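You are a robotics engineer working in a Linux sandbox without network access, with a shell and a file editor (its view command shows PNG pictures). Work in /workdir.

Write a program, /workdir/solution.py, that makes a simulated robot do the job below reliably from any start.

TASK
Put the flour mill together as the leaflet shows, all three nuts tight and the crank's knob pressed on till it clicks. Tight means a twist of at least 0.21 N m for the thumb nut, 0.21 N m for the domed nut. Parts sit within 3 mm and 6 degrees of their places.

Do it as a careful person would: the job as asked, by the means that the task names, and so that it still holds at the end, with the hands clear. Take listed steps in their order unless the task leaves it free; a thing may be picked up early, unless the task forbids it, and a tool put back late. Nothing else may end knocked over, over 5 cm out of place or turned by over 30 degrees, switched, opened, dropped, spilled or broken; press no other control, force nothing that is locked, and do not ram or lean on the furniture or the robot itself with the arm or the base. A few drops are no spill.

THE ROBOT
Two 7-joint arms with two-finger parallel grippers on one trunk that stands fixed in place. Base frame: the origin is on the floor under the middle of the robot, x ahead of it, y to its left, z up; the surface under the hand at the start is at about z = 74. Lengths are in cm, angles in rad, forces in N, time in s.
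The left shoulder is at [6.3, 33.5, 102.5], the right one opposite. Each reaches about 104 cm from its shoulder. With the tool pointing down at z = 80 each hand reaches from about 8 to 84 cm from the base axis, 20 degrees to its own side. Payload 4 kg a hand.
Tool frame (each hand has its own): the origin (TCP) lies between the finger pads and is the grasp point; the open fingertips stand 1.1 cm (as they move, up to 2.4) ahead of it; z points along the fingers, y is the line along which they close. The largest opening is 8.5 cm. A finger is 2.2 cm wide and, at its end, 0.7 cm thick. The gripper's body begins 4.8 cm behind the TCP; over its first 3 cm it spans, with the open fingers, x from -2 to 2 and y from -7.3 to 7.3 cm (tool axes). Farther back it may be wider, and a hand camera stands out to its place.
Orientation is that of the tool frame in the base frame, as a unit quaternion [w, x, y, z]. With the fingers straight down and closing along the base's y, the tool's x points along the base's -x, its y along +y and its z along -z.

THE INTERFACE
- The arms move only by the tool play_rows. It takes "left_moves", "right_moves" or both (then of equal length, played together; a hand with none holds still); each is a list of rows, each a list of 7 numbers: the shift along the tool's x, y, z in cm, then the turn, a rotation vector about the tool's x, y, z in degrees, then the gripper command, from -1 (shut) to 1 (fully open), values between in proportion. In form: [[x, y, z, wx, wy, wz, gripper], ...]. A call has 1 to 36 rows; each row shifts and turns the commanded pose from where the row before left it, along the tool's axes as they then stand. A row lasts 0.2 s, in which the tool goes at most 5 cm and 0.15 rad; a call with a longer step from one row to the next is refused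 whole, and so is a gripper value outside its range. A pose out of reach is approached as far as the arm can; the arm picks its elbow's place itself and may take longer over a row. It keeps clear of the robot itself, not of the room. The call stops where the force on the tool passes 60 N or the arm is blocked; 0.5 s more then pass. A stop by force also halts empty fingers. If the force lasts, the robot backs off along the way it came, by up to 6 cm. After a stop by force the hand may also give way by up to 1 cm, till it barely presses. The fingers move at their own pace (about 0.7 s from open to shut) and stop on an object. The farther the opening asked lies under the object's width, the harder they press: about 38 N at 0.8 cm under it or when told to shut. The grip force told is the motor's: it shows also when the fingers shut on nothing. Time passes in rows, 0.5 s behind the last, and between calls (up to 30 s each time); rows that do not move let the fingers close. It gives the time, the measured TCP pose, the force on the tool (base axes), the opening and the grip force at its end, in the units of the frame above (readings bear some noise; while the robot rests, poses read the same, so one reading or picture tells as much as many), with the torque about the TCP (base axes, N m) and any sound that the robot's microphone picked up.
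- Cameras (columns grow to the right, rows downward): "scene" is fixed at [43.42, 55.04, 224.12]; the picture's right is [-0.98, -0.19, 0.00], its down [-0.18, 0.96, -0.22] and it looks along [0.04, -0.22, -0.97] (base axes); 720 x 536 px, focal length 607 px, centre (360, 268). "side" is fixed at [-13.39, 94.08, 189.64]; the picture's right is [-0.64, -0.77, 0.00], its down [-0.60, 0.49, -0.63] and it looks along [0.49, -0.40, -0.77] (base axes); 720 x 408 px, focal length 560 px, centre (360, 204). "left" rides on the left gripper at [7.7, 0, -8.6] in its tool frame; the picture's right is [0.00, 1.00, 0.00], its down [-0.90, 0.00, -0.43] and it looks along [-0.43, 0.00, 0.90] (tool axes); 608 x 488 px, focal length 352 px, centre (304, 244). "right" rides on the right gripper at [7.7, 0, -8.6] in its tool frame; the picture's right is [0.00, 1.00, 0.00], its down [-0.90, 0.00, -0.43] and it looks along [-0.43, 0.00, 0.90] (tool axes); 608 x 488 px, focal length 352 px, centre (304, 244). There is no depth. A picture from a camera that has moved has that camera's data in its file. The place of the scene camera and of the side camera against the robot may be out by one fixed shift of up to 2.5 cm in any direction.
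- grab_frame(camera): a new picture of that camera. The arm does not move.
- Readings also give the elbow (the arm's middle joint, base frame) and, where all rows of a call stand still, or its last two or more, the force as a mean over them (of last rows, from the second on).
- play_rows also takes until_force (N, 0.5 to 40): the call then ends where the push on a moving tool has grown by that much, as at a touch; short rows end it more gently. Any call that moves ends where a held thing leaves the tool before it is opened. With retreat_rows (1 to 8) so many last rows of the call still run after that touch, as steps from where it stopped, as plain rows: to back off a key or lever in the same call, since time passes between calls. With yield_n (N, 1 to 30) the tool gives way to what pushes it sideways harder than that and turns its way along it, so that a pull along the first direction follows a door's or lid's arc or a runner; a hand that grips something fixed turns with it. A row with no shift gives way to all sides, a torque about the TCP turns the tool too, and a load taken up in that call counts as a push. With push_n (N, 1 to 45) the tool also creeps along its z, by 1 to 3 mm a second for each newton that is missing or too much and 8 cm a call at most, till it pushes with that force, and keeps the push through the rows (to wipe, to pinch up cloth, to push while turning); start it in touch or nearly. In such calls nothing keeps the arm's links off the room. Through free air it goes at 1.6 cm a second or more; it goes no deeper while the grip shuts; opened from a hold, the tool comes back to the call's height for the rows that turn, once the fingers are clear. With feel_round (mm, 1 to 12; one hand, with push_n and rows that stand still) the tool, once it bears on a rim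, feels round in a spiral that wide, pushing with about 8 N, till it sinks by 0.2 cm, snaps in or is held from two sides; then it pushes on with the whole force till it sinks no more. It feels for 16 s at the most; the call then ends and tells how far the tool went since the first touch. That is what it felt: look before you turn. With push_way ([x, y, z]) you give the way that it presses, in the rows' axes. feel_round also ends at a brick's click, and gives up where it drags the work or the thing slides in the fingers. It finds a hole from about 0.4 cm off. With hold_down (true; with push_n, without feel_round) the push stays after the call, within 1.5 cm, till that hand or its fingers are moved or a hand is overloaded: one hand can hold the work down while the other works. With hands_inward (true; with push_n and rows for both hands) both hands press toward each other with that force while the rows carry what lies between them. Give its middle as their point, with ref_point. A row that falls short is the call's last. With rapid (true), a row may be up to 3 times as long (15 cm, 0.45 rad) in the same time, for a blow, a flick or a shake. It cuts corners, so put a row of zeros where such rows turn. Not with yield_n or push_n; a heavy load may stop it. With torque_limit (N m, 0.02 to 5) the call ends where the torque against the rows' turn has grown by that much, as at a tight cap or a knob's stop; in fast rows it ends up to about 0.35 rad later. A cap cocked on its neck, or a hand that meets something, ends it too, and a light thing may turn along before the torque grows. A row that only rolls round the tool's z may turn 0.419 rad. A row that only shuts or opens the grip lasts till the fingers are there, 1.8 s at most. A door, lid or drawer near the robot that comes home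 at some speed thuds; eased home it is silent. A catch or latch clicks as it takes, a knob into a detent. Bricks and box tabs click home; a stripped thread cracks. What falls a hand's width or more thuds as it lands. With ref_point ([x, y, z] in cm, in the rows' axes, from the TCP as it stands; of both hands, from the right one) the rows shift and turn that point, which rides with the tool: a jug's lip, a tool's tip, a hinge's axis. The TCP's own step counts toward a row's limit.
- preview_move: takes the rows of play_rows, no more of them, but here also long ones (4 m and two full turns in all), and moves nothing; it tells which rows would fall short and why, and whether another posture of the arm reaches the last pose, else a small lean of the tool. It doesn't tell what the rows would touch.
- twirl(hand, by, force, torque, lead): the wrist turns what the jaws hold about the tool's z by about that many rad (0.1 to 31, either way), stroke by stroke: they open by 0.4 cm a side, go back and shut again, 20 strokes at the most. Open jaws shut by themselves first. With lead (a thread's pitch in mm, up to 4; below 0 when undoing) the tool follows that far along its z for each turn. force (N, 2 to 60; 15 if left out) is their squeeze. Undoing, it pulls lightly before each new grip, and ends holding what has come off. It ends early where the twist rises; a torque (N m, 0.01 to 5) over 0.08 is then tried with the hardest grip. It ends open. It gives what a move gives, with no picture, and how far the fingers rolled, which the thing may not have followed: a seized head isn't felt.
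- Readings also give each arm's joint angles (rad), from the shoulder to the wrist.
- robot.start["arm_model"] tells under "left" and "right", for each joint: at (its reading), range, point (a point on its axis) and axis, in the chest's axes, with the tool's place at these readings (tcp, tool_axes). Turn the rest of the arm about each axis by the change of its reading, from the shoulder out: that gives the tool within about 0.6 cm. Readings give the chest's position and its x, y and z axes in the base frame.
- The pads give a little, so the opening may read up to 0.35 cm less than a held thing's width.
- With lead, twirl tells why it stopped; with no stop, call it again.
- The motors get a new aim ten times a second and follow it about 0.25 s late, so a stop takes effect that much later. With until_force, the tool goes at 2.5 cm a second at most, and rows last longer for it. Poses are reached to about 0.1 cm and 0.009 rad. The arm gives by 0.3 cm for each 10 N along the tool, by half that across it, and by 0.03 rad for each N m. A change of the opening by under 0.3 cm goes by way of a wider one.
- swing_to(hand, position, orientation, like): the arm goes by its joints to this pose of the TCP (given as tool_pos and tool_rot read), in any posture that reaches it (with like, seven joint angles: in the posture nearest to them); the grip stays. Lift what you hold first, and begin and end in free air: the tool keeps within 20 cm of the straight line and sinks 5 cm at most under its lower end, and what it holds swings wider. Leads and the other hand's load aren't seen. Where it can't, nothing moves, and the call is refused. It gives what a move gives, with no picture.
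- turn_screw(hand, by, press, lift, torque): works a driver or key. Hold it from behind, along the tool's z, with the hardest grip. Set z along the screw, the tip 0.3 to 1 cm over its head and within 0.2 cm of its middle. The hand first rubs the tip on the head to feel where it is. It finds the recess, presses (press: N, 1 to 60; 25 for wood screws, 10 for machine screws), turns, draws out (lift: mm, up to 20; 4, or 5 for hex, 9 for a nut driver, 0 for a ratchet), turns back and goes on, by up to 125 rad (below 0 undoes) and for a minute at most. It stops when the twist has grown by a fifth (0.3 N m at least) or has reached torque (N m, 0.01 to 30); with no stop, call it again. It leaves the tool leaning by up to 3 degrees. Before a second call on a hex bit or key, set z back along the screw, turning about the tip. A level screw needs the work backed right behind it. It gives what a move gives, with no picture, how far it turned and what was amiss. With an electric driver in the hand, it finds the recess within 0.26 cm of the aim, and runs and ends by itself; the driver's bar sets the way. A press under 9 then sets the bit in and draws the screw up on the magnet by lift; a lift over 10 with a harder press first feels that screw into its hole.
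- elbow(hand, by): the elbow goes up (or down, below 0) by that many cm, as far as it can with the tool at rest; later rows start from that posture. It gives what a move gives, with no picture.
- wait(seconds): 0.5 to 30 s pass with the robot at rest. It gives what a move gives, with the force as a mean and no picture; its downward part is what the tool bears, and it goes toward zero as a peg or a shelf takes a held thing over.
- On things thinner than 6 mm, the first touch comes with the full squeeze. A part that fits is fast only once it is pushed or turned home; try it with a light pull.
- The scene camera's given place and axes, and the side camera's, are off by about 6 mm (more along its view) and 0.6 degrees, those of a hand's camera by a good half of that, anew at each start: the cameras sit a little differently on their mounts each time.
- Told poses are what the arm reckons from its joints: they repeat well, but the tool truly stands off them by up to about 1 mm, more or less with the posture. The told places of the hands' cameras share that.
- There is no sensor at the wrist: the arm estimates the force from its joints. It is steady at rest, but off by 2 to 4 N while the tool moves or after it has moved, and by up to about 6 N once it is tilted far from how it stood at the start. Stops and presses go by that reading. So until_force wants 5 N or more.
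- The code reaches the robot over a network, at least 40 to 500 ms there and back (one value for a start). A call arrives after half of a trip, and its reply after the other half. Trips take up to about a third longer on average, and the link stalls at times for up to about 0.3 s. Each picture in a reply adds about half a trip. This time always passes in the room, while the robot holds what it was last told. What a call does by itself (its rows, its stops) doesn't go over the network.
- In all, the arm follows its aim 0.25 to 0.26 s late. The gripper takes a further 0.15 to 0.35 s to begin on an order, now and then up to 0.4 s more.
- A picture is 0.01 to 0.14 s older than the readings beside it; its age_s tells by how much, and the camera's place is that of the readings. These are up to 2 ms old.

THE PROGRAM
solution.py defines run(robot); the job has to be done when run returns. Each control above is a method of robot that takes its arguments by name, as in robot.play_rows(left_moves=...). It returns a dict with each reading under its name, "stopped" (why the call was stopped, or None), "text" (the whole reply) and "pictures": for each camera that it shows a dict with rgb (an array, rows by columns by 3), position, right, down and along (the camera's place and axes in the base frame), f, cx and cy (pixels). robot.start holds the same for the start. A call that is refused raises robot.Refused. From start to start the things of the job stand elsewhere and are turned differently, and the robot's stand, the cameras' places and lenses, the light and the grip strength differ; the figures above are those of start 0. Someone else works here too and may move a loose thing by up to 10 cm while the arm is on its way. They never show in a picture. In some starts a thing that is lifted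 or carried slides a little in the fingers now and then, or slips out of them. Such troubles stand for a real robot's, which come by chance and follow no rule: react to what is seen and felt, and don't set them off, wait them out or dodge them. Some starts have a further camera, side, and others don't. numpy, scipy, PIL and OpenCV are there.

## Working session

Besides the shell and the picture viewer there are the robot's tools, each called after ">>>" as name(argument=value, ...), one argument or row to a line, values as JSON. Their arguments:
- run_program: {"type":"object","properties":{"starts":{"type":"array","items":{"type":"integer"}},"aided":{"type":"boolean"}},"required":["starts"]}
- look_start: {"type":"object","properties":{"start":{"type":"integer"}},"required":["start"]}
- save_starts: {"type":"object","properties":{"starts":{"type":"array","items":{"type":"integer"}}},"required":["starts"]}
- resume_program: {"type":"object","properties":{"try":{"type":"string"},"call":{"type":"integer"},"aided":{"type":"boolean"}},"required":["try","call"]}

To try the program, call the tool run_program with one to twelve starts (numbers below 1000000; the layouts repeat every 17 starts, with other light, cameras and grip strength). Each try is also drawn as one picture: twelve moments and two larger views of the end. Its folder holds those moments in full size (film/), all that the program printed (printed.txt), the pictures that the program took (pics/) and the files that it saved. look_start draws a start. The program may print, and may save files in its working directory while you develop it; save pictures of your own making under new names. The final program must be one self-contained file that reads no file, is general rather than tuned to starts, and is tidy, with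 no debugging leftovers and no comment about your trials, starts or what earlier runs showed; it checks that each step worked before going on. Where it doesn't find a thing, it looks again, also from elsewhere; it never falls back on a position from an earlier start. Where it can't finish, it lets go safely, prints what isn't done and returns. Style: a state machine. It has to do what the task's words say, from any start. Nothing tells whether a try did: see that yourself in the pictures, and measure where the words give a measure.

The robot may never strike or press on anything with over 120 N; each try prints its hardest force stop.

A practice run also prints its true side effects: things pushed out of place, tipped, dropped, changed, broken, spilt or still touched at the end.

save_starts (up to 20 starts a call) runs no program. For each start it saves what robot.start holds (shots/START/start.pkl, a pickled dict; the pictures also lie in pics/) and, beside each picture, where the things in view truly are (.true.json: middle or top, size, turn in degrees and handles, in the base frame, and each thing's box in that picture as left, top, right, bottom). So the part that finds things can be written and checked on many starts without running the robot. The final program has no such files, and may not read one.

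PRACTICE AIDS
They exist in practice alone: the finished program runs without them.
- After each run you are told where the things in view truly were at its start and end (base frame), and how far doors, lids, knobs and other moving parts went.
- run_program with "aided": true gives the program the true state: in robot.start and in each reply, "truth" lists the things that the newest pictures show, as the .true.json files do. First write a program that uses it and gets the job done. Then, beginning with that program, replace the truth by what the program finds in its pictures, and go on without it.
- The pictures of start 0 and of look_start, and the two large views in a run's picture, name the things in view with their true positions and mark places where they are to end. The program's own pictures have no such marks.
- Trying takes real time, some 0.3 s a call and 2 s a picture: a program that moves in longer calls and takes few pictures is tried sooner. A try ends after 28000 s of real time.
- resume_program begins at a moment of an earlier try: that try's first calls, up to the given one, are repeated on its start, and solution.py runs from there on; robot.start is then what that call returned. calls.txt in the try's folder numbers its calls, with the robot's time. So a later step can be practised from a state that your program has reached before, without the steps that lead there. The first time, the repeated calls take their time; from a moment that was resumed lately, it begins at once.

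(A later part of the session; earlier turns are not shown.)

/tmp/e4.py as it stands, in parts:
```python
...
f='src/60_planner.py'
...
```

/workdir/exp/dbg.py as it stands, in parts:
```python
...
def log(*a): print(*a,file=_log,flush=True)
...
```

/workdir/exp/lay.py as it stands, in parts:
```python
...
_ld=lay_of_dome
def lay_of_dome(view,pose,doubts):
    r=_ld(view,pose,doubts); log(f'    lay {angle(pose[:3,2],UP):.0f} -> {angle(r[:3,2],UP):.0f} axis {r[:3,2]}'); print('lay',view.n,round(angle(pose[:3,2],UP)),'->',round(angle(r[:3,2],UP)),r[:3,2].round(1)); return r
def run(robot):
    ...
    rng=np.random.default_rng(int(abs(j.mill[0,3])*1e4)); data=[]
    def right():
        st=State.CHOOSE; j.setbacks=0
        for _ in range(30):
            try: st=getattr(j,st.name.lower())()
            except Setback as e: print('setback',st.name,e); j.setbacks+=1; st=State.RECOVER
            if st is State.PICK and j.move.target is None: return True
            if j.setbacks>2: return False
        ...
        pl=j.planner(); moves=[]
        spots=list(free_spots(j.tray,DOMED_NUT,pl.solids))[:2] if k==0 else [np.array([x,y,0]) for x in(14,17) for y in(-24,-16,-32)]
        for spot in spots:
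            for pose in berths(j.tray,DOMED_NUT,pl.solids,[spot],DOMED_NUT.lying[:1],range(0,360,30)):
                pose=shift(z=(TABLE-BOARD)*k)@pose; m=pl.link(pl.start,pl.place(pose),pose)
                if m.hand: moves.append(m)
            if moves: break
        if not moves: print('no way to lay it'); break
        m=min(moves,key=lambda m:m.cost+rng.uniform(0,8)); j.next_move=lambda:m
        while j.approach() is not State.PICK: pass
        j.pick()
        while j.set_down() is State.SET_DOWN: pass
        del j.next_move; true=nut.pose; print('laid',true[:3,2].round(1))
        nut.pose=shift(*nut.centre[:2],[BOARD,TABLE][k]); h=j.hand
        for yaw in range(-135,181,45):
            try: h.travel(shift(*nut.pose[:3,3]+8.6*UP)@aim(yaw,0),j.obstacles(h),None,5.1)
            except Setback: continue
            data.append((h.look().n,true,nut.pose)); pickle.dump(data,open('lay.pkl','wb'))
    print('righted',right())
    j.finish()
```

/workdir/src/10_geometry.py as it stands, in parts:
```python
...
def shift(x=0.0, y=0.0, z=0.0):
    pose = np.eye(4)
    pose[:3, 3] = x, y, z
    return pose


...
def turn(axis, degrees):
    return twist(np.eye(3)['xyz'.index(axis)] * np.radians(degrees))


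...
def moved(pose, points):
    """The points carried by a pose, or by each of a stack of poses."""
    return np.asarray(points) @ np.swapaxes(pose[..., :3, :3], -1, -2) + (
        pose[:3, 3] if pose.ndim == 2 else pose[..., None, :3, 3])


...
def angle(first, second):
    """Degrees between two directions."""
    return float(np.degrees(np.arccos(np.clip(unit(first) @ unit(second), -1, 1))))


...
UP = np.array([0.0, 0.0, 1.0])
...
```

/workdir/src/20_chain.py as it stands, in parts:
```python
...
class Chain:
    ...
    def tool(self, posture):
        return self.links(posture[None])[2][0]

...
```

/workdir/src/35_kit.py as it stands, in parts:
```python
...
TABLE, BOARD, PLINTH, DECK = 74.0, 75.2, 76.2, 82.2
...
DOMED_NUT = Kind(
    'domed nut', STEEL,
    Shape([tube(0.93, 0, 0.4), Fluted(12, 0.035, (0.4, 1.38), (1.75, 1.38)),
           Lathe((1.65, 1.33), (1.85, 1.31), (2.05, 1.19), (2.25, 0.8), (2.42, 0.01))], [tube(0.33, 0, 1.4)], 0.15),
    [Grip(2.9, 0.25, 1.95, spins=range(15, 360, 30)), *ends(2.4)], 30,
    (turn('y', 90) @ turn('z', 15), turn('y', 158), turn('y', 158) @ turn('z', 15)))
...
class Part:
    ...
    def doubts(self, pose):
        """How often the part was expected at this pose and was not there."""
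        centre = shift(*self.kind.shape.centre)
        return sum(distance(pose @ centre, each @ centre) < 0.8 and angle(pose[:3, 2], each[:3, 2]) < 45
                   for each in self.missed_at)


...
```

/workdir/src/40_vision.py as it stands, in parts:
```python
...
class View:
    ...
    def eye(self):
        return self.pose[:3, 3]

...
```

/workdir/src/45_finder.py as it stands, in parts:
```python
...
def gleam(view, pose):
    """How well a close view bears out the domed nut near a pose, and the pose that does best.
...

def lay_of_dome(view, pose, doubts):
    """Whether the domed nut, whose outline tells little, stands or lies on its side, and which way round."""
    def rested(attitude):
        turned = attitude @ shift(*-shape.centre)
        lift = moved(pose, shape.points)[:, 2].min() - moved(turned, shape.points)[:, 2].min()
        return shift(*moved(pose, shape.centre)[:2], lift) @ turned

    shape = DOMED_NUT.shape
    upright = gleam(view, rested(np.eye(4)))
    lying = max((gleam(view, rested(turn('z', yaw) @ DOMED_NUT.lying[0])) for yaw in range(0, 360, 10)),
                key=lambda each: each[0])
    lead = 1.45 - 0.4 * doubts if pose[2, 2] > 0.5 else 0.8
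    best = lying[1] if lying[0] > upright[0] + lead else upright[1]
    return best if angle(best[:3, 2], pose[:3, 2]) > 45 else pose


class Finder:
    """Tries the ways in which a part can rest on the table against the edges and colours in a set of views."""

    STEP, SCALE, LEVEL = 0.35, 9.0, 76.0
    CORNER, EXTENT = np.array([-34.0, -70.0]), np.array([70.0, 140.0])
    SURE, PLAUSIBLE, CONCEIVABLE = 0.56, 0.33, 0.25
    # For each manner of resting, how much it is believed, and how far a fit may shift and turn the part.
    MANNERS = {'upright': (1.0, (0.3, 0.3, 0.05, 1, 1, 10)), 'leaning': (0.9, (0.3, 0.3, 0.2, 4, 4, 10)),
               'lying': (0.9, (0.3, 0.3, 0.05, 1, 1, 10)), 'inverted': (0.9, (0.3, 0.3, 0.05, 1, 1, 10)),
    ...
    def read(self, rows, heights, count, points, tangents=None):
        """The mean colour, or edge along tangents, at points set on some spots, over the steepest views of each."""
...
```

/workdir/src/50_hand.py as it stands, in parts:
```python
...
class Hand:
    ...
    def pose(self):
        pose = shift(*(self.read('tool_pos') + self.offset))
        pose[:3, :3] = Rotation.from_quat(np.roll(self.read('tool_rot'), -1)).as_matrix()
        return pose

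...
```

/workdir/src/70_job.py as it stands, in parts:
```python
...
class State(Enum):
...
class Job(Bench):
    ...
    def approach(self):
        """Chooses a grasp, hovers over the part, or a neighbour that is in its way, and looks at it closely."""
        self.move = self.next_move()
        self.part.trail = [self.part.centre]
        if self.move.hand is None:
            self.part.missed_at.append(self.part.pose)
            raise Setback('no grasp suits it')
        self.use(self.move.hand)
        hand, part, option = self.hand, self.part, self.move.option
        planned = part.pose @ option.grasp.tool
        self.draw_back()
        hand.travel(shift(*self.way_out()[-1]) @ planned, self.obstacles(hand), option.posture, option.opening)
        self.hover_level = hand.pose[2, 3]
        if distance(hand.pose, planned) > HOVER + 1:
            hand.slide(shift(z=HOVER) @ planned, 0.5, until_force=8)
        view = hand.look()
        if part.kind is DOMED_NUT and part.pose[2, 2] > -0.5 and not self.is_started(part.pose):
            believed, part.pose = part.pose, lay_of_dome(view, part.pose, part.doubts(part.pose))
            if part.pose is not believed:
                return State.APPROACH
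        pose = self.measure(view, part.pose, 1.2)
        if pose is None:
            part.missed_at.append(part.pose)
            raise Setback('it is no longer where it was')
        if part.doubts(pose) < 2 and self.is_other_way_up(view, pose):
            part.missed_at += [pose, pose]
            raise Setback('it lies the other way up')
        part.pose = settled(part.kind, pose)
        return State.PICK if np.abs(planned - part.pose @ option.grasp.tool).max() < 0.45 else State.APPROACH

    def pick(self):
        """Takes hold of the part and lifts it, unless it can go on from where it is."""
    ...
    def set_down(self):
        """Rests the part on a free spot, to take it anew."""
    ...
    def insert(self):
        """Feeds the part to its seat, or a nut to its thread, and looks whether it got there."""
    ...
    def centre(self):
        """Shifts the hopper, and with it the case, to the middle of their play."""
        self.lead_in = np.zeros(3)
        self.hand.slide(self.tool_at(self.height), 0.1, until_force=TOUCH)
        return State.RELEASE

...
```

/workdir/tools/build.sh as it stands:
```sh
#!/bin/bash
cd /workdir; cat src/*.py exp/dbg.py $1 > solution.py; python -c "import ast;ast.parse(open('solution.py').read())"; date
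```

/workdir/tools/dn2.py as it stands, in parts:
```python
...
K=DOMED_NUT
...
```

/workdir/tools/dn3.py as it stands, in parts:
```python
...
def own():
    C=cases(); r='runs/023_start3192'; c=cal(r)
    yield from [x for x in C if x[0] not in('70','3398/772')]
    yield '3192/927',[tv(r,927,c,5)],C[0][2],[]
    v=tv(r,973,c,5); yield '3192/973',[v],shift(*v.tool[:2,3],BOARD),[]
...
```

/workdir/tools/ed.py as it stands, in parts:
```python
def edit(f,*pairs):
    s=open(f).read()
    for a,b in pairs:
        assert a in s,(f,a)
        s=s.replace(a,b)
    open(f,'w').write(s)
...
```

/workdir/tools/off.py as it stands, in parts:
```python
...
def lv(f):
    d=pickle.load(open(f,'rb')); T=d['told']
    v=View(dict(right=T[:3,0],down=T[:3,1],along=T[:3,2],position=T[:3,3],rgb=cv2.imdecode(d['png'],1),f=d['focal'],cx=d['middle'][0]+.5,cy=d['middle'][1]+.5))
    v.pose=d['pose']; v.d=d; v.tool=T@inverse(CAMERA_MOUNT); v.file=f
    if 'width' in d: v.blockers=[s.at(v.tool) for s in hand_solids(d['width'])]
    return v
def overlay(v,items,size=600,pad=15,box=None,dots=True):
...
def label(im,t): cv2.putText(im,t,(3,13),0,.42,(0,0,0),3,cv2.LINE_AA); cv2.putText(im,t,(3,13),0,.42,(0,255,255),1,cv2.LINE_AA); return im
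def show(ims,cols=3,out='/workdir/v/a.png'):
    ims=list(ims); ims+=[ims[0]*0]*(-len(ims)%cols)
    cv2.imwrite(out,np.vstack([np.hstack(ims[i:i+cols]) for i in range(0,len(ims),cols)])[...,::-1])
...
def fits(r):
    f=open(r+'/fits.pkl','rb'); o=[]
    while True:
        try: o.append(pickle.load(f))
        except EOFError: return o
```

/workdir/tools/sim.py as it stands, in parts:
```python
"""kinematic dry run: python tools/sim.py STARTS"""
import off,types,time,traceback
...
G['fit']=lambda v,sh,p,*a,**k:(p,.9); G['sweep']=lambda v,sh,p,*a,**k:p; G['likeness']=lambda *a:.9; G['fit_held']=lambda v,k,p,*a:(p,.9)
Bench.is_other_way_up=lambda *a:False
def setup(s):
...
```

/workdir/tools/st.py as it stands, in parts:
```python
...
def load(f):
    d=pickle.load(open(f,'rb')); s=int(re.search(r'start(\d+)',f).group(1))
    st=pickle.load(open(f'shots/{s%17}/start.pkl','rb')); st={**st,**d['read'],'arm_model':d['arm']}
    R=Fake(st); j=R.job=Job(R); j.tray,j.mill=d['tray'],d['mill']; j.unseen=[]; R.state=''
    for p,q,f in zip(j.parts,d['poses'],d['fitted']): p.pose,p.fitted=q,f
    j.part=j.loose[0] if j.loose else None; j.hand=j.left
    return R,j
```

>>> run_program(
  starts=[3192,3501,3810],
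  aided=true,
)

```text
start 3192: the program ran to its end; ended at 635 s after 261 calls; force stops 0; side effects: none; picture: runs/024_start3192/film.png
truly, at the start (base frame, cm): flour drawer middle [53.6, 44.7, 76.9], turned -90.0 degrees; flour drawer middle [53.6, 53.9, 76.9], turned -90.0 degrees; bronze bearing middle [54.4, -20.1, 75.2], turned -11.0 degrees; spindle middle [56.0, 10.3, 84.8], turned -90.0 degrees; lower millstone middle [38.1, 69.4, 76.1], turned -75.0 degrees; feed worm middle [33.1, 54.0, 76.7], turned 46.0 degrees; upper millstone middle [45.6, 73.0, 75.5], turned 107.0 degrees; stone case middle [39.5, 56.5, 77.9], turned -90.0 degrees; hopper middle [39.5, 45.5, 78.7], turned -90.0 degrees; black pillar middle [56.0, 3.0, 81.1], turned -90.0 degrees; black pillar middle [56.0, -3.8, 81.1], turned -90.0 degrees; bridge bar middle [36.7, -0.5, 76.5], turned -90.0 degrees; white bush middle [44.3, 5.3, 76.7], turned -67.0 degrees; crank middle [64.0, 8.3, 75.1], turned 89.0 degrees; thumb nut middle [39.2, 13.4, 75.9], turned 38.0 degrees; thumb nut middle [65.1, 21.0, 74.7], turned -104.0 degrees
truly, at the end (base frame, cm): flour drawer middle [53.6, 44.7, 76.9], turned -90.0 degrees; flour drawer middle [53.6, 53.9, 76.9], turned -90.0 degrees; bronze bearing middle [54.4, -20.1, 75.2], turned -11.0 degrees; spindle middle [56.0, 10.3, 84.8], turned -90.0 degrees; lower millstone middle [38.1, 69.4, 76.1], turned -75.0 degrees; feed worm middle [33.1, 54.0, 76.7], turned 46.0 degrees; upper millstone middle [45.6, 73.0, 75.5], turned 107.0 degrees; stone case middle [39.5, 56.5, 77.9], turned -90.0 degrees; hopper middle [39.5, 45.5, 78.7], turned -90.0 degrees; black pillar middle [56.0, 3.0, 81.1], turned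 -90.0 degrees; black pillar middle [56.0, -3.8, 81.1], turned -90.0 degrees; bridge bar middle [36.7, -0.5, 76.5], turned -90.0 degrees; white bush middle [44.3, 5.3, 76.7], turned -67.0 degrees; crank middle [64.0, 8.3, 75.1], turned 89.0 degrees; thumb nut middle [39.2, 13.4, 75.9], turned 38.0 degrees; thumb nut middle [65.1, 21.0, 74.7], turned -104.0 degrees
lay 21 0 -> 0 [0. 0. 1.]
setback PICK it does not sit in the fingers as it should
lay 24 0 -> 90 [0. 1. 0.]
lay 25 90 -> 90 [ 0.2 -1.   0. ]
lay 26 90 -> 90 [0. 1. 0.]
lay 27 90 -> 90 [ 0.2 -1.   0. ]
lay 28 90 -> 90 [0. 1. 0.]
lay 29 90 -> 90 [-0. -1.  0.]
lay 30 90 -> 90 [0.2 1.  0. ]
lay 31 90 -> 90 [-0. -1.  0.]
lay 32 90 -> 90 [0.2 1.  0. ]
lay 33 90 -> 90 [-0. -1.  0.]
lay 34 90 -> 90 [0.2 1.  0. ]
lay 35 90 -> 90 [-0. -1.  0.]
lay 36 90 -> 90 [0.2 1.  0. ]
lay 37 90 -> 90 [-0. -1.  0.]
lay 38 90 -> 90 [0.2 1.  0. ]
lay 39 90 -> 90 [-0. -1.  0.]
lay 40 90 -> 90 [0. 1. 0.]
lay 41 90 -> 90 [ 0.2 -1.   0. ]
lay 42 90 -> 90 [0. 1. 0.]
lay 43 90 -> 90 [-0. -1.  0.]
lay 44 90 -> 90 [0.2 1.  0. ]
lay 45 90 -> 90 [-0. -1.  0.]
lay 46 90 -> 90 [0.2 1.  0. ]
lay 47 90 -> 90 [-0. -1.  0.]
lay 48 90 -> 90 [0.2 1.  0. ]
lay 49 90 -> 90 [-0. -1.  0.]
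lay 50 90 -> 90 [0.2 1.  0. ]
lay 51 90 -> 90 [-0. -1.  0.]
lay 52 90 -> 90 [0.2 1.  0. ]
lay 53 90 -> 90 [-0. -1.  0.]
lay 54 90 -> 90 [0. 1. 0.]
lay 55 90 -> 90 [ 0.2 -1.   0. ]
lay 56 90 -> 90 [0. 1. 0.]
lay 57 90 -> 90 [-0. -1.  0.]
lay 58 90 -> 90 [0. 1. 0.]
lay 59 90 -> 90 [-0. -1.  0.]
lay 60 90 -> 90 [0. 1. 0.]
lay 61 90 -> 90 [ 0.2 -1.   0. ]
lay 62 90 -> 90 [0. 1. 0.]
lay 63 90 -> 90 [-0. -1.  0.]
lay 64 90 -> 90 [0.2 1.  0. ]
lay 65 90 -> 90 [-0. -1.  0.]
lay 66 90 -> 90 [0. 1. 0.]
lay 67 90 -> 90 [-0. -1.  0.]
lay 68 90 -> 90 [0. 1. 0.]
lay 69 90 -> 90 [-0. -1.  0.]
lay 70 90 -> 90 [0. 1. 0.]
lay 71 90 -> 90 [-0. -1.  0.]
lay 72 90 -> 90 [0.2 1.  0. ]
lay 73 90 -> 90 [-0. -1.  0.]
lay 74 90 -> 90 [0.2 1.  0. ]
lay 75 90 -> 90 [-0. -1.  0.]
lay 76 90 -> 90 [0.2 1.  0. ]
righted None
Not done: domed nut, drawer, drawer, bearing, lower millstone, feed worm, upper millstone, stone case, hopper, pillar, pillar, bridge bar, bush, thumb nut, thumb nut, crank, knob

start 3501: the program crashed; ended at 226 s after 156 calls; force stops 0; side effects: mill crown is still touched; picture: runs/024_start3501/film.png
truly, at the start (base frame, cm): flour drawer middle [69.3, 31.5, 75.7], turned 179.0 degrees; flour drawer middle [58.6, 53.9, 76.9], turned -90.0 degrees; bronze bearing middle [64.9, -12.3, 76.4], turned 8.0 degrees; spindle middle [61.0, 10.3, 84.8], turned -90.0 degrees; lower millstone middle [46.4, 69.3, 76.1], turned 71.0 degrees; feed worm middle [38.9, 60.8, 76.7], turned 162.0 degrees; upper millstone middle [55.0, 73.6, 75.4], turned -134.0 degrees; stone case middle [44.5, 56.5, 77.9], turned -90.0 degrees; hopper middle [44.5, 45.5, 78.7], turned -90.0 degrees; black pillar middle [61.0, 3.0, 81.1], turned -90.0 degrees; black pillar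 middle [61.0, -3.8, 81.1], turned -90.0 degrees; bridge bar middle [41.7, -0.5, 76.5], turned -90.0 degrees; white bush middle [53.0, -3.3, 76.7], turned 19.0 degrees; crank middle [48.2, 5.6, 77.8], turned -90.0 degrees; thumb nut middle [70.9, -4.0, 74.7], turned 167.0 degrees; thumb nut middle [42.1, 12.5, 75.9], turned 128.0 degrees
truly, at the end (base frame, cm): flour drawer middle [69.3, 31.5, 75.7], turned 179.0 degrees; flour drawer middle [58.6, 53.9, 76.9], turned -90.0 degrees; bronze bearing middle [64.9, -12.3, 76.4], turned 8.0 degrees; spindle middle [61.0, 10.3, 84.8], turned -90.0 degrees; lower millstone middle [46.4, 69.3, 76.1], turned 71.0 degrees; feed worm middle [38.9, 60.8, 76.7], turned 162.0 degrees; upper millstone middle [55.0, 73.6, 75.4], turned -134.0 degrees; stone case middle [44.5, 56.5, 77.9], turned -90.0 degrees; hopper middle [44.5, 45.5, 78.7], turned -90.0 degrees; black pillar middle [61.0, 3.0, 81.1], turned -90.0 degrees; black pillar middle [61.0, -3.8, 81.1], turned -90.0 degrees; bridge bar middle [41.7, -0.5, 76.5], turned -90.0 degrees; white bush middle [53.0, -3.3, 76.7], turned 19.0 degrees; crank middle [48.2, 5.6, 77.8], turned -90.0 degrees; thumb nut middle [70.9, -4.0, 74.7], turned 167.0 degrees; thumb nut middle [42.1, 12.5, 75.9], turned 128.0 degrees
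lay 21 0 -> 0 [0. 0. 1.]
lay 22 0 -> 0 [0. 0. 1.]
Traceback (most recent call last):
  File "solution.py", line 2544, in run
    while j.set_down() is State.SET_DOWN: pass
          ~~~~~~~~~~^^
  File "solution.py", line 2501, in g
    try: r=f(self)
           ~^^^^^^
  File "solution.py", line 2242, in set_down
    hand.travel(shift(z=HOVER) @ tool, self.obstacles(hand), posture)
    ~~~~~~~~~~~^^^^^^^^^^^^^^^^^^^^^^^^^^^^^^^^^^^^^^^^^^^^^^^^^^^^^^
  File "solution.py", line 1452, in travel
    raise Setback(f'the {self.name} arm has no clear way')
<run_path>.Setback: the right arm has no clear way

start 3810: the program ran to its end; ended at 548 s after 263 calls; force stops 0; side effects: none; picture: runs/024_start3810/film.png
truly, at the start (base frame, cm): flour drawer middle [48.6, 49.7, 76.9], turned -90.0 degrees; flour drawer middle [48.6, 58.9, 76.9], turned -90.0 degrees; bronze bearing middle [33.1, -8.8, 76.4], turned -64.0 degrees; spindle middle [51.0, 15.3, 84.8], turned -90.0 degrees; lower millstone middle [50.7, 78.2, 75.6], turned 146.0 degrees; feed worm middle [29.7, 43.2, 76.7], turned 156.0 degrees; upper millstone middle [28.9, 74.5, 76.0], turned 108.0 degrees; stone case middle [37.9, 75.9, 77.9], turned 153.0 degrees; hopper middle [34.5, 50.5, 78.7], turned -90.0 degrees; black pillar middle [51.0, 8.0, 81.1], turned -90.0 degrees; black pillar middle [51.0, 1.2, 81.1], turned -90.0 degrees; bridge bar middle [31.7, 4.5, 76.5], turned -90.0 degrees; white bush middle [60.8, -7.0, 75.3], turned 95.0 degrees; crank middle [28.6, 24.3, 77.0], turned -95.0 degrees; thumb nut middle [38.0, 11.4, 75.9], turned -147.0 degrees; thumb nut middle [57.5, 18.9, 74.7], turned 170.0 degrees
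truly, at the end (base frame, cm): flour drawer middle [48.6, 49.7, 76.9], turned -90.0 degrees; flour drawer middle [48.6, 58.9, 76.9], turned -90.0 degrees; bronze bearing middle [33.1, -8.8, 76.4], turned -64.0 degrees; spindle middle [51.0, 15.3, 84.8], turned -90.0 degrees; lower millstone middle [50.7, 78.2, 75.6], turned 146.0 degrees; feed worm middle [29.7, 43.2, 76.7], turned 156.0 degrees; upper millstone middle [28.9, 74.5, 76.0], turned 108.0 degrees; stone case middle [37.9, 75.9, 77.9], turned 153.0 degrees; hopper middle [34.5, 50.5, 78.7], turned -90.0 degrees; black pillar middle [51.0, 8.0, 81.1], turned -90.0 degrees; black pillar middle [51.0, 1.2, 81.1], turned -90.0 degrees; bridge bar middle [31.7, 4.5, 76.5], turned -90.0 degrees; white bush middle [60.8, -7.0, 75.3], turned 95.0 degrees; crank middle [28.6, 24.3, 77.0], turned -95.0 degrees; thumb nut middle [38.0, 11.4, 75.9], turned -147.0 degrees; thumb nut middle [57.5, 18.9, 74.7], turned 170.0 degrees
lay 21 0 -> 0 [0. 0. 1.]
lay 24 0 -> 0 [0. 0. 1.]
lay 25 0 -> 0 [0. 0. 1.]
laid [-0.5 -0.9 -0. ]
lay 28 0 -> 90 [-0.5 -0.9  0. ]
lay 29 90 -> 90 [-0.5 -0.9  0. ]
lay 30 90 -> 90 [-0.6 -0.8 -0. ]
lay 33 0 -> 0 [-0. -0.  1.]
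lay 34 0 -> 0 [0. 0. 1.]
laid [ 0. -1.  0.]
lay 45 0 -> 90 [-0.2 -1.   0. ]
lay 46 90 -> 90 [-0.2 -1.   0. ]
lay 49 0 -> 0 [0. 0. 1.]
righted True
Not done: domed nut, drawer, drawer, bearing, lower millstone, feed worm, upper millstone, stone case, hopper, pillar, pillar, bridge bar, bush, thumb nut, thumb nut, crank, knob
```

```bash
cd /workdir && export OMP_NUM_THREADS=1 OPENBLAS_NUM_THREADS=1 && grep -n "APPROACH" -A22 runs/024_start3192/log.txt | cut -c1-190 | head -64; tail -32 runs/024_start3501/log.txt | cut -c1-190; python - <<'EOF'
import sys; sys.path.insert(0,'tools')
from off import *
ims=[]
for s,ns in((3192,(21,22,23,24,25,26)),(3501,(21,22,23)),(3810,(26,27,28,29,31,32,35,36,37,38,39,40,41,42,43,44,45,46,47))):
    for n in ns:
        v=lv(f'runs/024_start{s}/v{n:03d}.pkl'); held=v.d['held'] is not None
        ims.append(label(overlay(v,[],215,box=(304,315 if held else 262,85 if held else 60)),f'{s} {n} {v.d["tag"]}'))
show(ims,7)
EOF
```

```text
79:APPROACH domed nut cpu 64 
80-  #53 131s r play_1  [-12.26 -42.95  99.69] F [ 2 -2  1] w 5.12   {'head pan, tilt': [0.469, 0.946]}
81-  #54 134s r swing  [  7.91 -45.68  82.86] F [ 0 -1  0] w 5.12   {'head pan, tilt': [0.469, 0.946]}
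82-  look v21 call 55
83-    lay 0 -> 0 axis [0. 0. 1.]
84-    fit measure DOMED_NUT sup 0.48 c [  7.69 -45.27  75.21] d [-0.   -0.07  0.  ] rot [-0.  -0.  -0.9] yaw 12.0 tilt 0.0
85-    fit measure DOMED_NUT sup 0.46 c [  7.71 -45.3   75.21] d [0.01 0.   0.  ] rot [-0.  -0.  -0.7] yaw 12.2 tilt 0.0
86-    likeness 0.48
87-    fit is_other_way_up NUT_FOOT sup 0.30 c [  7.94 -45.5   76.36] d [-0.05 -0.03 -0.01] rot [ 1.4 -2.1  0. ] yaw 123.4 tilt 177.5
88-    move right cost 7.2 fam (0, 0, 25, 1.15) w 2.9 spin 105 open 5.1 -> (array([-15. ,   0. ,  75.2]), 0, 0)
89-PICK domed nut cpu 65 
90-  #56 136s r play_2  [  7.97 -45.7   81.8 ] F [ 1 -2  0] w 5.12   {'head pan, tilt': [0.469, 0.946]}
91-  #57 138s r play_10 {'until_force': 8} [  7.91 -45.74  76.89] F [ 1 -1 -1] w 5.12   {'head pan, tilt': [0.469, 0.946]}
92-  #58 140s r play_2  [  7.92 -45.75  76.93] F [ 1 -2 -1] w 5.12   {'head pan, tilt': [0.469, 0.946]}
93-  #59 142s r play_1  [  7.92 -45.75  76.93] F [ 2 -2  0] w 2.96   {'head pan, tilt': [0.469, 0.946]}
94-  #60 143s r play_6  [  7.91 -45.71  82.87] F [1 0 0] w 2.96 part [  7.67 -45.25  79.94]  {'head pan, tilt': [0.469, 0.946]}
95-  look v22 call 61
96-    fit inspect_load DOMED_NUT sup 0.26 c [  7.64 -45.38  81.24] d [-0.01 -0.17  0.1 ] rot [0. 0. 0.] yaw 11.9 tilt 0.1
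97-!! SETBACK pick domed nut it does not sit in the fingers as it should
98-RECOVER domed nut cpu 66 
99-SET_DOWN domed nut cpu 66 
100-  #62 148s r swing  [  7.89 -45.66 104.01] F [0 0 0] w 2.96 part [  7.63 -45.19 101.07]  {'head pan, tilt': [0.469, 0.946]}
101-  #63 150s r swing  [  1.83 -21.39 103.29] F [ 0 -2 -1] w 2.96 part [  1.69 -21.05 100.33]  {'head pan, tilt': [0.469, 0.946]}
--
111:APPROACH domed nut cpu 67 
112-  #71 168s r swing  [-14.96  -0.4   90.02] F [ 1  1 -2] w 3.89   {'head pan, tilt': [0.469, 0.946]}
113-  #72 170s r swing  [ -4.63 -18.65  93.17] F [2 0 0] w 3.89   {'head pan, tilt': [0.469, 0.946]}
114-  #73 172s r swing  [ -1.6  -37.84 101.65] F [ 1  0 -2] w 3.89   {'head pan, tilt': [0.469, 0.946]}
115-  #74 174s r swing  [ -7.19 -54.51 109.01] F [ 2 -1 -1] w 3.89   {'head pan, tilt': [0.469, 0.946]}
116-  #75 177s r swing  [-18.14 -65.36 111.97] F [ 0  0 -1] w 3.89   {'head pan, tilt': [0.469, 0.946]}
117-  #76 178s l play_1  [-18.15  33.6  111.99] F [ 0  0 -1] w 5.12   {'head pan, tilt': [0.469, 0.946]}
118-  #77 180s l swing  [-9.95 19.32 95.91] F [-1  2 -1] w 5.12   {'head pan, tilt': [0.469, 0.946]}
119-  #78 183s l swing  [-15.02  -0.03  83.78] F [ 0  1 -2] w 5.12   {'head pan, tilt': [0.469, 0.946]}
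120-  look v24 call 79
121-    lay 0 -> 90 axis [0. 1. 0.]
122-    move left cost 1.1 fam (0, 0, 0, 1.15) w 2.9 spin 255 open 5.1 -> None
123:APPROACH domed nut cpu 68 
124-  #80 192s l swing  [-14.31   0.32  84.38] F [ 0  0 -3] w 5.12   {'head pan, tilt': [0.469, 0.946]}
125-  look v25 call 81
126-    lay 90 -> 90 axis [ 0.17 -0.98  0.  ]
127-    move left cost 14.4 fam (0, 0, 70, 0.45) w 2.9 spin 345 open 5.1 -> (array([-15. ,   0. ,  75.2]), 0, 0)
128:APPROACH domed nut cpu 69 
129-  #82 196s l swing  [-19.33  -1.97  82.42] F [ 1  1 -1] w 5.12   {'head pan, tilt': [0.469, 0.946]}
130-  #83 199s l swing  [-14.06  -1.83  84.17] F [ 0  0 -2] w 5.12   {'head pan, tilt': [0.469, 0.946]}
131-  look v26 call 84
132-    lay 90 -> 90 axis [0. 1. 0.]
133-    move left cost 12.3 fam (0, 0, 55, 0.45) w 2.9 spin 345 open 5.1 -> (array([-15. ,   0. ,  75.2]), 0, 0)
134:APPROACH domed nut cpu 70 
135-  #85 203s l swing  [-19.39  -1.49  82.44] F [ 0  0 -1] w 5.12   {'head pan, tilt': [0.469, 0.946]}
136-  #86 206s l swing  [-14.74   1.06  84.46] F [-1  0 -1] w 5.12   {'head pan, tilt': [0.469, 0.946]}
137-  look v27 call 87
138-    lay 90 -> 90 axis [ 0.17 -0.98  0.  ]
139-    move left cost 14.4 fam (0, 0, 70, 0.45) w 2.9 spin 345 open 5.1 -> (array([-15. ,   0. ,  75.2]), 0, 0)
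140:APPROACH domed nut cpu 71 
141-  #88 210s l swing  [-19.89  -1.55  82.41] F [1 0 0] w 5.12   {'head pan, tilt': [0.469, 0.946]}
142-  #89 213s l swing  [-14.99  -1.59  84.19] F [ 0 -1 -2] w 5.12   {'head pan, tilt': [0.469, 0.946]}
143-  look v28 call 90
144-    lay 90 -> 90 axis [0. 1. 0.]
145-    move left cost 11.2 fam (0, 0, 55, 0.45) w 2.9 spin 345 open 5.1 -> (array([-15. ,   0. ,  75.2]), 0, 0)
146:APPROACH domed nut cpu 72 
147-  #91 217s l swing  [-20.03  -1.57  82.46] F [ 0  0 -2] w 5.12   {'head pan, tilt': [0.469, 0.946]}
148-  #92 220s l swing  [-14.91   1.01  84.4 ] F [-1  0 -2] w 5.12   {'head pan, tilt': [0.469, 0.946]}
149-  look v29 call 93
150-    lay 90 -> 90 axis [-0. -1.  0.]
  #78 183s r swing  [  3.2  -16.84 105.71] F [4 3 1] w 2.88 part [  5.99 -16.91 105.05]  
  #82 184s r swing  [  1.5  -14.37 106.38] F [5 4 2] w 2.88 part [  4.31 -14.23 105.79]  
  #84 186s r play_3  [ -0.51 -11.95 107.1 ] F [5 4 3] w 2.76 part [  2.29 -11.62 106.59]  
  #87 187s r play_3  [ -2.57  -9.8  107.55] F [5 5 0] w 2.76 part [  0.21  -9.28 107.08]  
  #89 189s r play_3  [ -5.08  -7.51 108.48] F [6 5 2] w 2.76 part [ -2.33  -6.8  108.06]  
  #93 190s r play_3  [ -7.17  -6.05 107.9 ] F [6 4 4] w 2.76 part [ -4.47  -5.18 107.46]  
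  #95 191s r play_3  [ -9.81  -4.45 108.08] F [4 4 1] w 2.76 part [ -7.16  -3.44 107.64]  
  #98 193s r play_3  [-11.93  -3.4  107.1 ] F [4 4 0] w 2.76 part [ -9.33  -2.28 106.61]  
  #100 194s r play_5  [-16.43  -0.78 111.04] F [3 6 2] w 2.76 part [-13.95   0.63 110.74]  
  #104 196s r swing  [-16.44  -1.79 106.88] F [4 3 0] w 2.76 part [-13.94  -0.49 106.34]  
  #106 197s r play_3  [-16.85  -2.62 103.01] F [4 4 4] w 2.76 part [-14.37  -1.39 102.25]  
  #109 199s r play_3  [-17.45  -3.48  99.22] F [ 4  1 -1] w 2.76 part [-15.    -2.35  98.25]  
  #111 200s r play_3  [-18.25  -3.82  96.44] F [4 4 1] w 2.76 part [-15.85  -2.72  95.33]  
  #115 202s r play_3  [-19.06  -4.84  92.75] F [5 2 1] w 2.76 part [-16.72  -3.83  91.44]  
  #117 203s r play_3  [-19.74  -5.16  90.04] F [2 2 0] w 2.76 part [-17.46  -4.18  88.6 ]  
  #120 204s r play_3  [-20.47  -5.73  86.96] F [4 2 1] w 2.76 part [-18.26  -4.81  85.38]  
  #122 206s r play_3  [-20.53  -3.61  87.85] F [5 2 0] w 2.76 part [-18.29  -2.52  86.43]  
  #126 208s r swing  [-20.5   -4.87  86.29] F [ 7  4 -1] w 2.76 part [-18.27  -3.86  84.79]  
  #128 209s r play_2  [-20.71  -5.85  84.92] F [3 3 0] w 2.76 part [-18.5   -4.94  83.33]  
  #131 210s r play_2  [-20.79  -6.91  83.57] F [3 3 1] w 2.76 part [-18.6   -6.08  81.91]  
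  #133 211s r play_2  [-20.88  -7.06  83.  ] F [4 4 1] w 2.76 part [-18.71  -6.23  81.32]  
  #136 212s r swing  [-21.02  -8.17  81.51] F [ 3  3 -1] w 2.76 part [-18.87  -7.43  79.76]  
  #138 213s r play_2  [-21.08  -8.53  80.72] F [ 4  4 -2] w 2.76 part [-18.96  -7.8   78.93]  
  #141 214s r play_2  [-21.01  -8.66  80.28] F [2 2 0] w 2.76 part [-18.91  -7.93  78.48]  
  #143 216s r play_3  [-20.39  -6.41  82.46] F [ 4  3 -1] w 2.76 part [-18.21  -5.5   80.84]  
  #144 219s r swing  [-20.36  -6.4   97.05] F [ 4  3 -1] w 2.76 part [-18.16  -5.5   95.43]  
  #146 221s r swing  [-21.93  -6.74  88.61] F [4 3 0] w 2.76 part [-19.92  -5.91  86.74]  
  #149 222s r swing  [-22.03  -6.66  87.26] F [3 3 0] w 2.76 part [-20.04  -5.81  85.37]  
  #151 223s r play_2  [-21.85  -6.42  86.34] F [3 2 1] w 2.76 part [-19.84  -5.56  84.48]  
  #154 225s r play_2  [-21.59  -6.23  85.59] F [4 4 1] w 2.76 part [-19.57  -5.35  83.75]  
  #156 226s r play_2  [-21.01  -5.47  85.68] F [ 3  3 -3] w 2.76 part [-18.95  -4.51  83.93]  
!! SETBACK set_down domed nut the right arm has no clear way
```

View /workdir/v/a.png

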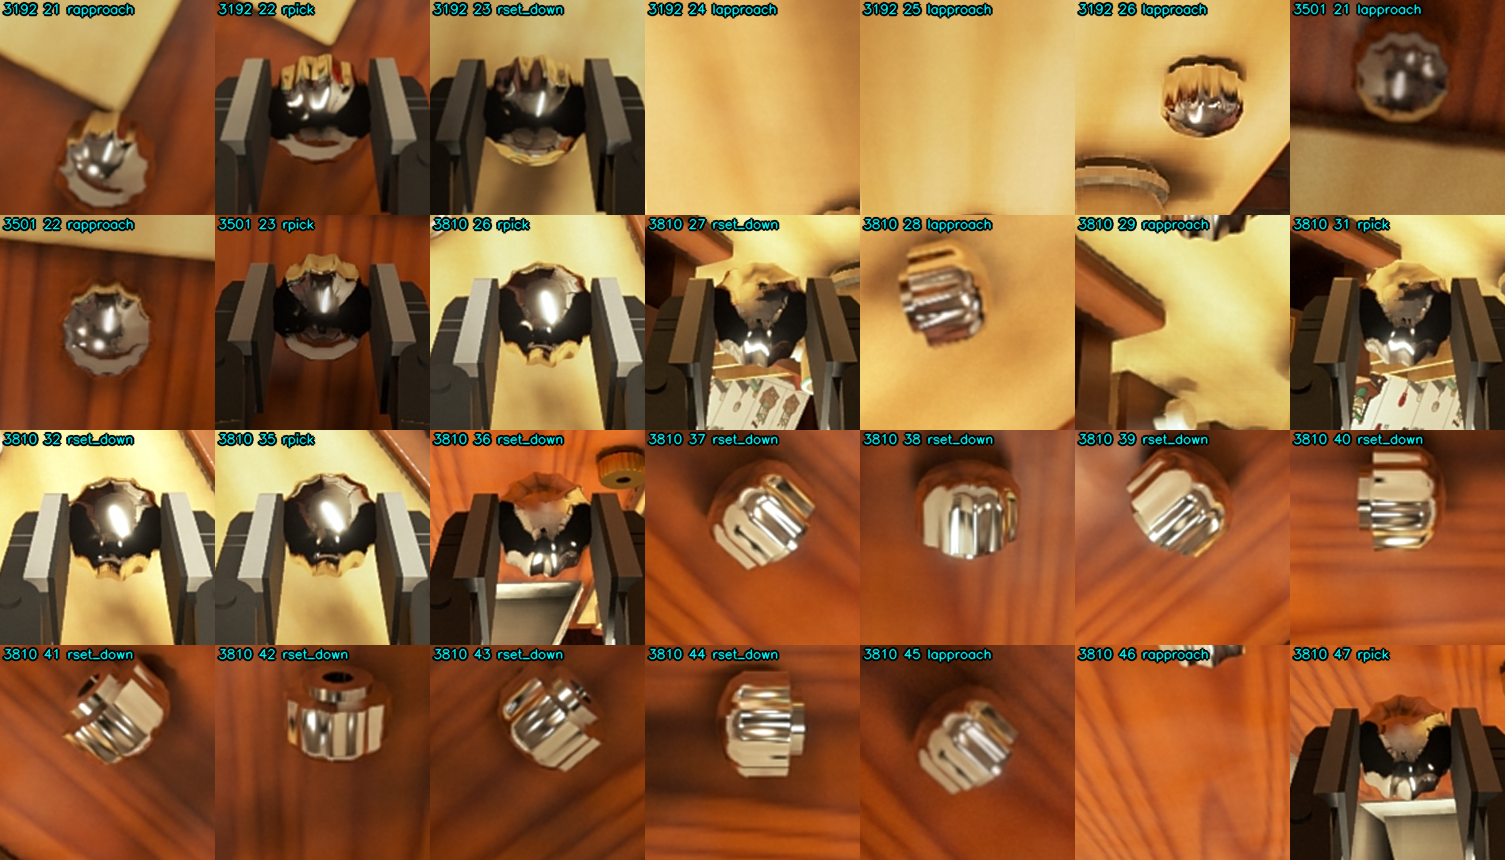

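```bash
cd /workdir && export OMP_NUM_THREADS=1 OPENBLAS_NUM_THREADS=1 && cat > tools/dn5.py <<'EOF'
from dn3 import *
def leads(view,pose):
    shape=K.shape
    def rested(a):
        t=a@shift(*-shape.centre); return shift(*moved(pose,shape.centre)[:2],moved(pose,shape.points)[:,2].min()-moved(t,shape.points)[:,2].min())@t
    u=gleam(view,rested(np.eye(4))); L=[gleam(view,rested(turn('z',y)@K.lying[0])) for y in range(0,360,10)]
    return u,L
def data():
    r='runs/024_start3810'
    for n,t,p in pickle.load(open(r+'/lay.pkl','rb')): yield f'L{n}',lv(f'{r}/v{n:03d}.pkl'),p,t[:3,2]
    for name,V,p,S in own():
        if len(V)==1: yield name,V[0],p,np.array([-.9,.4,0])
    for r in sorted(glob.glob('runs/01[0-9]_*')+glob.glob('runs/02[014]_*')):
        try: F=fits(r)
        except: continue
        for n,p in {f[0]:f[5] for f in F[::-1] if f[1]=='approach' and f[3]=='DOMED_NUT'}.items():
            if p[2,3]<90 and p[2,2]>-.5: yield f'{r[5:8]}/{r[14:]}c{n}',lv(f'{r}/v{n:03d}.pkl'),p,p[:3,2]
    r='runs/024_start3192'; v=lv(r+'/v024.pkl'); yield 'bare',v,shift(*v.tool[:2,3],BOARD),UP
U=[]
for name,v,p,ax in data():
    u,L=leads(v,p); l=max(L,key=lambda e:e[0])
    if abs(ax[2])<.5:
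        good=max(s for s,q in L if angle(q[:3,2],ax)<45); bad=max(s for s,q in L if angle(q[:3,2],ax)>45)
        print(f'{name:16s} LYING up {u[0]:.2f} lead {l[0]-u[0]:.2f} err {angle(l[1][:3,2],ax):.0f} dirmargin {good-bad:.2f} slant {angle(v.eye-p[:3,3],UP):.0f}')
    else: U.append((round(float(l[0]-u[0]),2),round(float(u[0]),1),name,round(angle(ax,UP))))
U.sort(reverse=True); print(len(U),U[:10]); print(sorted(U,key=lambda e:e[1])[:5])
EOF
time python tools/dn5.py
```

```text
L37              LYING up 3.17 lead 3.10 err 0 dirmargin 0.89 slant 24
L38              LYING up 3.32 lead 2.94 err 0 dirmargin 1.27 slant 24
L39              LYING up 3.34 lead 3.06 err 0 dirmargin 1.19 slant 24
L40              LYING up 2.80 lead 2.46 err 0 dirmargin 0.64 slant 24
L41              LYING up 3.02 lead 2.33 err 0 dirmargin 0.55 slant 24
L42              LYING up 2.76 lead 3.47 err 0 dirmargin 0.89 slant 24
L43              LYING up 3.44 lead 2.27 err 0 dirmargin 0.46 slant 24
L44              LYING up 3.65 lead 2.44 err 0 dirmargin 0.33 slant 24
3192/927         LYING up 3.51 lead 2.34 err 16 dirmargin 0.26 slant 24
3192/973         LYING up 2.80 lead 2.06 err 14 dirmargin 0.03 slant 24
014/40c163       LYING up 2.45 lead 1.58 err 0 dirmargin 0.78 slant 53
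014/44c201       LYING up 2.88 lead 1.55 err 15 dirmargin 0.93 slant 43
014/44c200       LYING up 1.97 lead 0.99 err 1 dirmargin 0.07 slant 53
014/45c186       LYING up 2.13 lead 1.33 err 11 dirmargin 1.03 slant 53
015/720c178      LYING up 2.32 lead 1.67 err 8 dirmargin 0.59 slant 54
015/720c177      LYING up 2.35 lead 1.58 err 0 dirmargin 0.78 slant 54
017/1132c117     LYING up 2.33 lead 1.69 err 1 dirmargin 0.71 slant 53
021/2471c117     LYING up 2.42 lead 1.50 err 12 dirmargin 0.86 slant 52
021/2471c116     LYING up 2.35 lead 1.68 err 1 dirmargin 1.06 slant 52
021/2883c139     LYING up 1.91 lead 1.24 err 10 dirmargin 0.59 slant 54
024/3810c46      LYING up 2.83 lead 1.80 err 10 dirmargin 1.55 slant 53
024/3810c30      LYING up 2.47 lead 1.61 err 8 dirmargin 1.18 slant 54
024/3810c29      LYING up 2.44 lead 1.75 err 0 dirmargin 1.27 slant 53
138 [(3.24, 2.7, '013/28c45', 0), (3.17, 2.9, '013/13c135', 0), (3.15, -3.6, '014/45c125', 0), (2.96, 1.6, '014/45c175', 35), (2.9, 3.2, '013/28c48', 0), (2.84, 3.5, '013/28c111', 0), (2.48, 2.9, '013/28c44', 0), (1.91, -4.0, 'bare', 0), (1.53, 3.1, '013/32c29', 0), (1.45, 2.1, '024/3810c33', 0)]
[(1.91, -4.0, 'bare', 0), (3.15, -3.6, '014/45c125', 0), (1.28, 0.9, '014/44c204', 0), (2.96, 1.6, '014/45c175', 35), (1.31, 1.7, '011/14c66', 0)]
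real	1m2.776s
user	1m3.399s
sys	0m1.234s
```

```bash
cd /workdir && export OMP_NUM_THREADS=1 OPENBLAS_NUM_THREADS=1 && python - <<'EOF'
import sys; sys.path.insert(0,'tools')
from off import *
ims=[]
for name in '013/28c45 013/13c135 014/45c125 014/45c175 013/28c48 013/28c111 013/28c44 013/32c29 024/3810c33 014/44c204 011/14c66 014/44c200'.split():
    a,b,n=re.split('[/c]',name); r=f'runs/{a}_start{b}'; n=int(n)
    p=[f[5] for f in fits(r) if f[0]==n and f[3]=='DOMED_NUT'][0]
    ims.append(label(overlay(lv(f'{r}/v{n:03d}.pkl'),[(DOMED_NUT.shape,p,())],190,dots=False),name))
show(ims,6)
EOF
```

```text
(no output)
```

View /workdir/v/a.png

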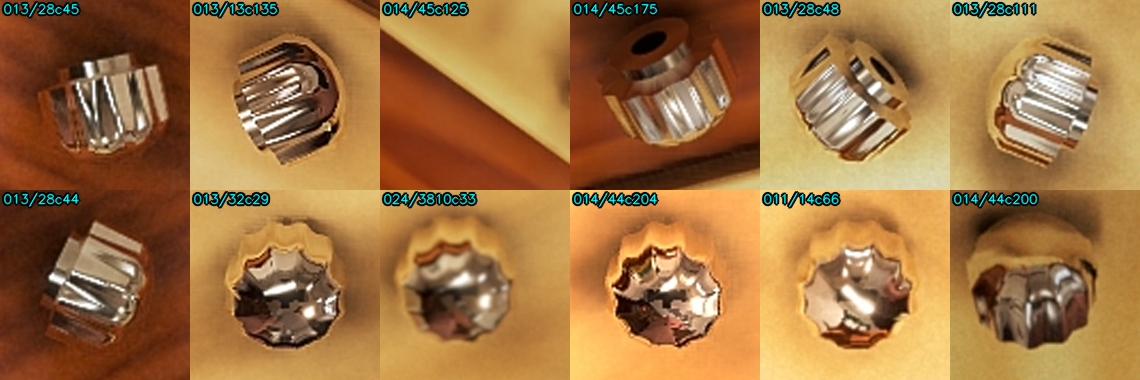

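```bash
cd /workdir && export OMP_NUM_THREADS=1 OPENBLAS_NUM_THREADS=1 && python - <<'EOF'
import re
exec(open('tools/ed.py').read())
s=open('src/45_finder.py').read()
a=s.index('def lay_of_dome'); b=s.index('class Finder')
s=s[:a]+'''def lay_of_dome(view, pose, setbacks):
    """The pose of the domed nut if it is seen to lie on its side, and not as believed; else None.

    One that is believed to stand takes stronger signs, though less so after setbacks.
    """
    def rested(attitude):
        turned = attitude @ shift(*-shape.centre)
        lift = moved(pose, shape.points)[:, 2].min() - moved(turned, shape.points)[:, 2].min()
        return shift(*moved(pose, shape.centre)[:2], lift) @ turned

    shape = DOMED_NUT.shape
    believed, lead = (rested(np.eye(4)), max(1.85 - 0.15 * setbacks, 1.4)) if pose[2, 2] > 0.5 else (pose, 0.5)
    score, lying = max((gleam(view, rested(turn('z', yaw) @ DOMED_NUT.lying[0])) for yaw in range(0, 360, 10)),
                       key=lambda each: each[0])
    is_better = score > max(gleam(view, believed)[0], 1.8) + lead
    return lying if is_better and angle(lying[:3, 2], pose[:3, 2]) > 25 else None


'''+s[b:]
open('src/45_finder.py','w').write(s)
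edit('src/70_job.py',
('''            believed, part.pose = part.pose, lay_of_dome(view, part.pose, part.doubts(part.pose))
            if part.pose is not believed:
                return State.APPROACH
''','''            lying = lay_of_dome(view, part.pose, self.setbacks)
            if lying is not None:
                part.pose, self.setbacks = lying, self.setbacks + 1
                return State.APPROACH
'''))
edit('exp/lay.py',
('''    r=_ld(view,pose,doubts); log(f'    lay {angle(pose[:3,2],UP):.0f} -> {angle(r[:3,2],UP):.0f} axis {r[:3,2]}'); print('lay',view.n,round(angle(pose[:3,2],UP)),'->',round(angle(r[:3,2],UP)),r[:3,2].round(1)); return r''',
'''    r=_ld(view,pose,doubts); print('lay',view.n,round(angle(pose[:3,2],UP)),'->',None if r is None else r[:3,2].round(1)); return r'''),
('''        m=min(moves,key=lambda m:m.cost+rng.uniform(0,8)); j.next_move=lambda:m
        while j.approach() is not State.PICK: pass
        j.pick()
        while j.set_down() is State.SET_DOWN: pass
''','''        m=min(moves,key=lambda m:m.cost+rng.uniform(0,2)); j.next_move=lambda:m
        try:
            while j.approach() is not State.PICK: pass
            j.pick()
            while j.set_down() is State.SET_DOWN: pass
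        except Setback as e: print('harness',e); del j.next_move; right(State.RECOVER); continue
'''),
('''    def right():
        st=State.CHOOSE; j.setbacks=0''','''    def right(st=State.CHOOSE):
        j.setbacks=0'''),
('''        nut.pose=shift(*nut.centre[:2],[BOARD,TABLE][k]); h=j.hand
        for yaw in range(-135,181,45):''','''        nut.pose=None; h=j.hand
        for yaw in ():'''))
edit('tools/sim.py',("Bench.is_other_way_up=","G['lay_of_dome']=lambda *a:None\nBench.is_other_way_up="))
EOF
awk 'length>120' src/*.py; tools/build.sh exp/lay.py; python - <<'EOF'
import sys; sys.path.insert(0,'tools')
from off import *
for name in '013/28c45 013/13c135 014/45c125 014/45c175 013/28c48 013/28c111 013/28c44 013/32c29 024/3810c33 014/44c204 011/14c66 014/44c200 021/2883c139'.split():
    a,b,n=re.split('[/c]',name); r=f'runs/{a}_start{b}'; n=int(n)
    p=[f[5] for f in fits(r) if f[0]==n and f[3]=='DOMED_NUT'][0]; q=lay_of_dome(lv(f'{r}/v{n:03d}.pkl'),p,1)
    print(name,None if q is None else q[:3,2].round(1))
EOF
```

```text
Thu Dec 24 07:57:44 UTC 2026
013/28c45 [-0.9 -0.5  0. ]
013/13c135 [-0.9  0.5  0. ]
014/45c125 None
014/45c175 [-1.  -0.2  0. ]
013/28c48 [ 0.3 -0.9  0. ]
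013/28c111 [ 0.3 -0.9  0. ]
013/28c44 [-0.9 -0.5  0. ]
013/32c29 None
024/3810c33 None
014/44c204 None
011/14c66 None
014/44c200 None
021/2883c139 None
```

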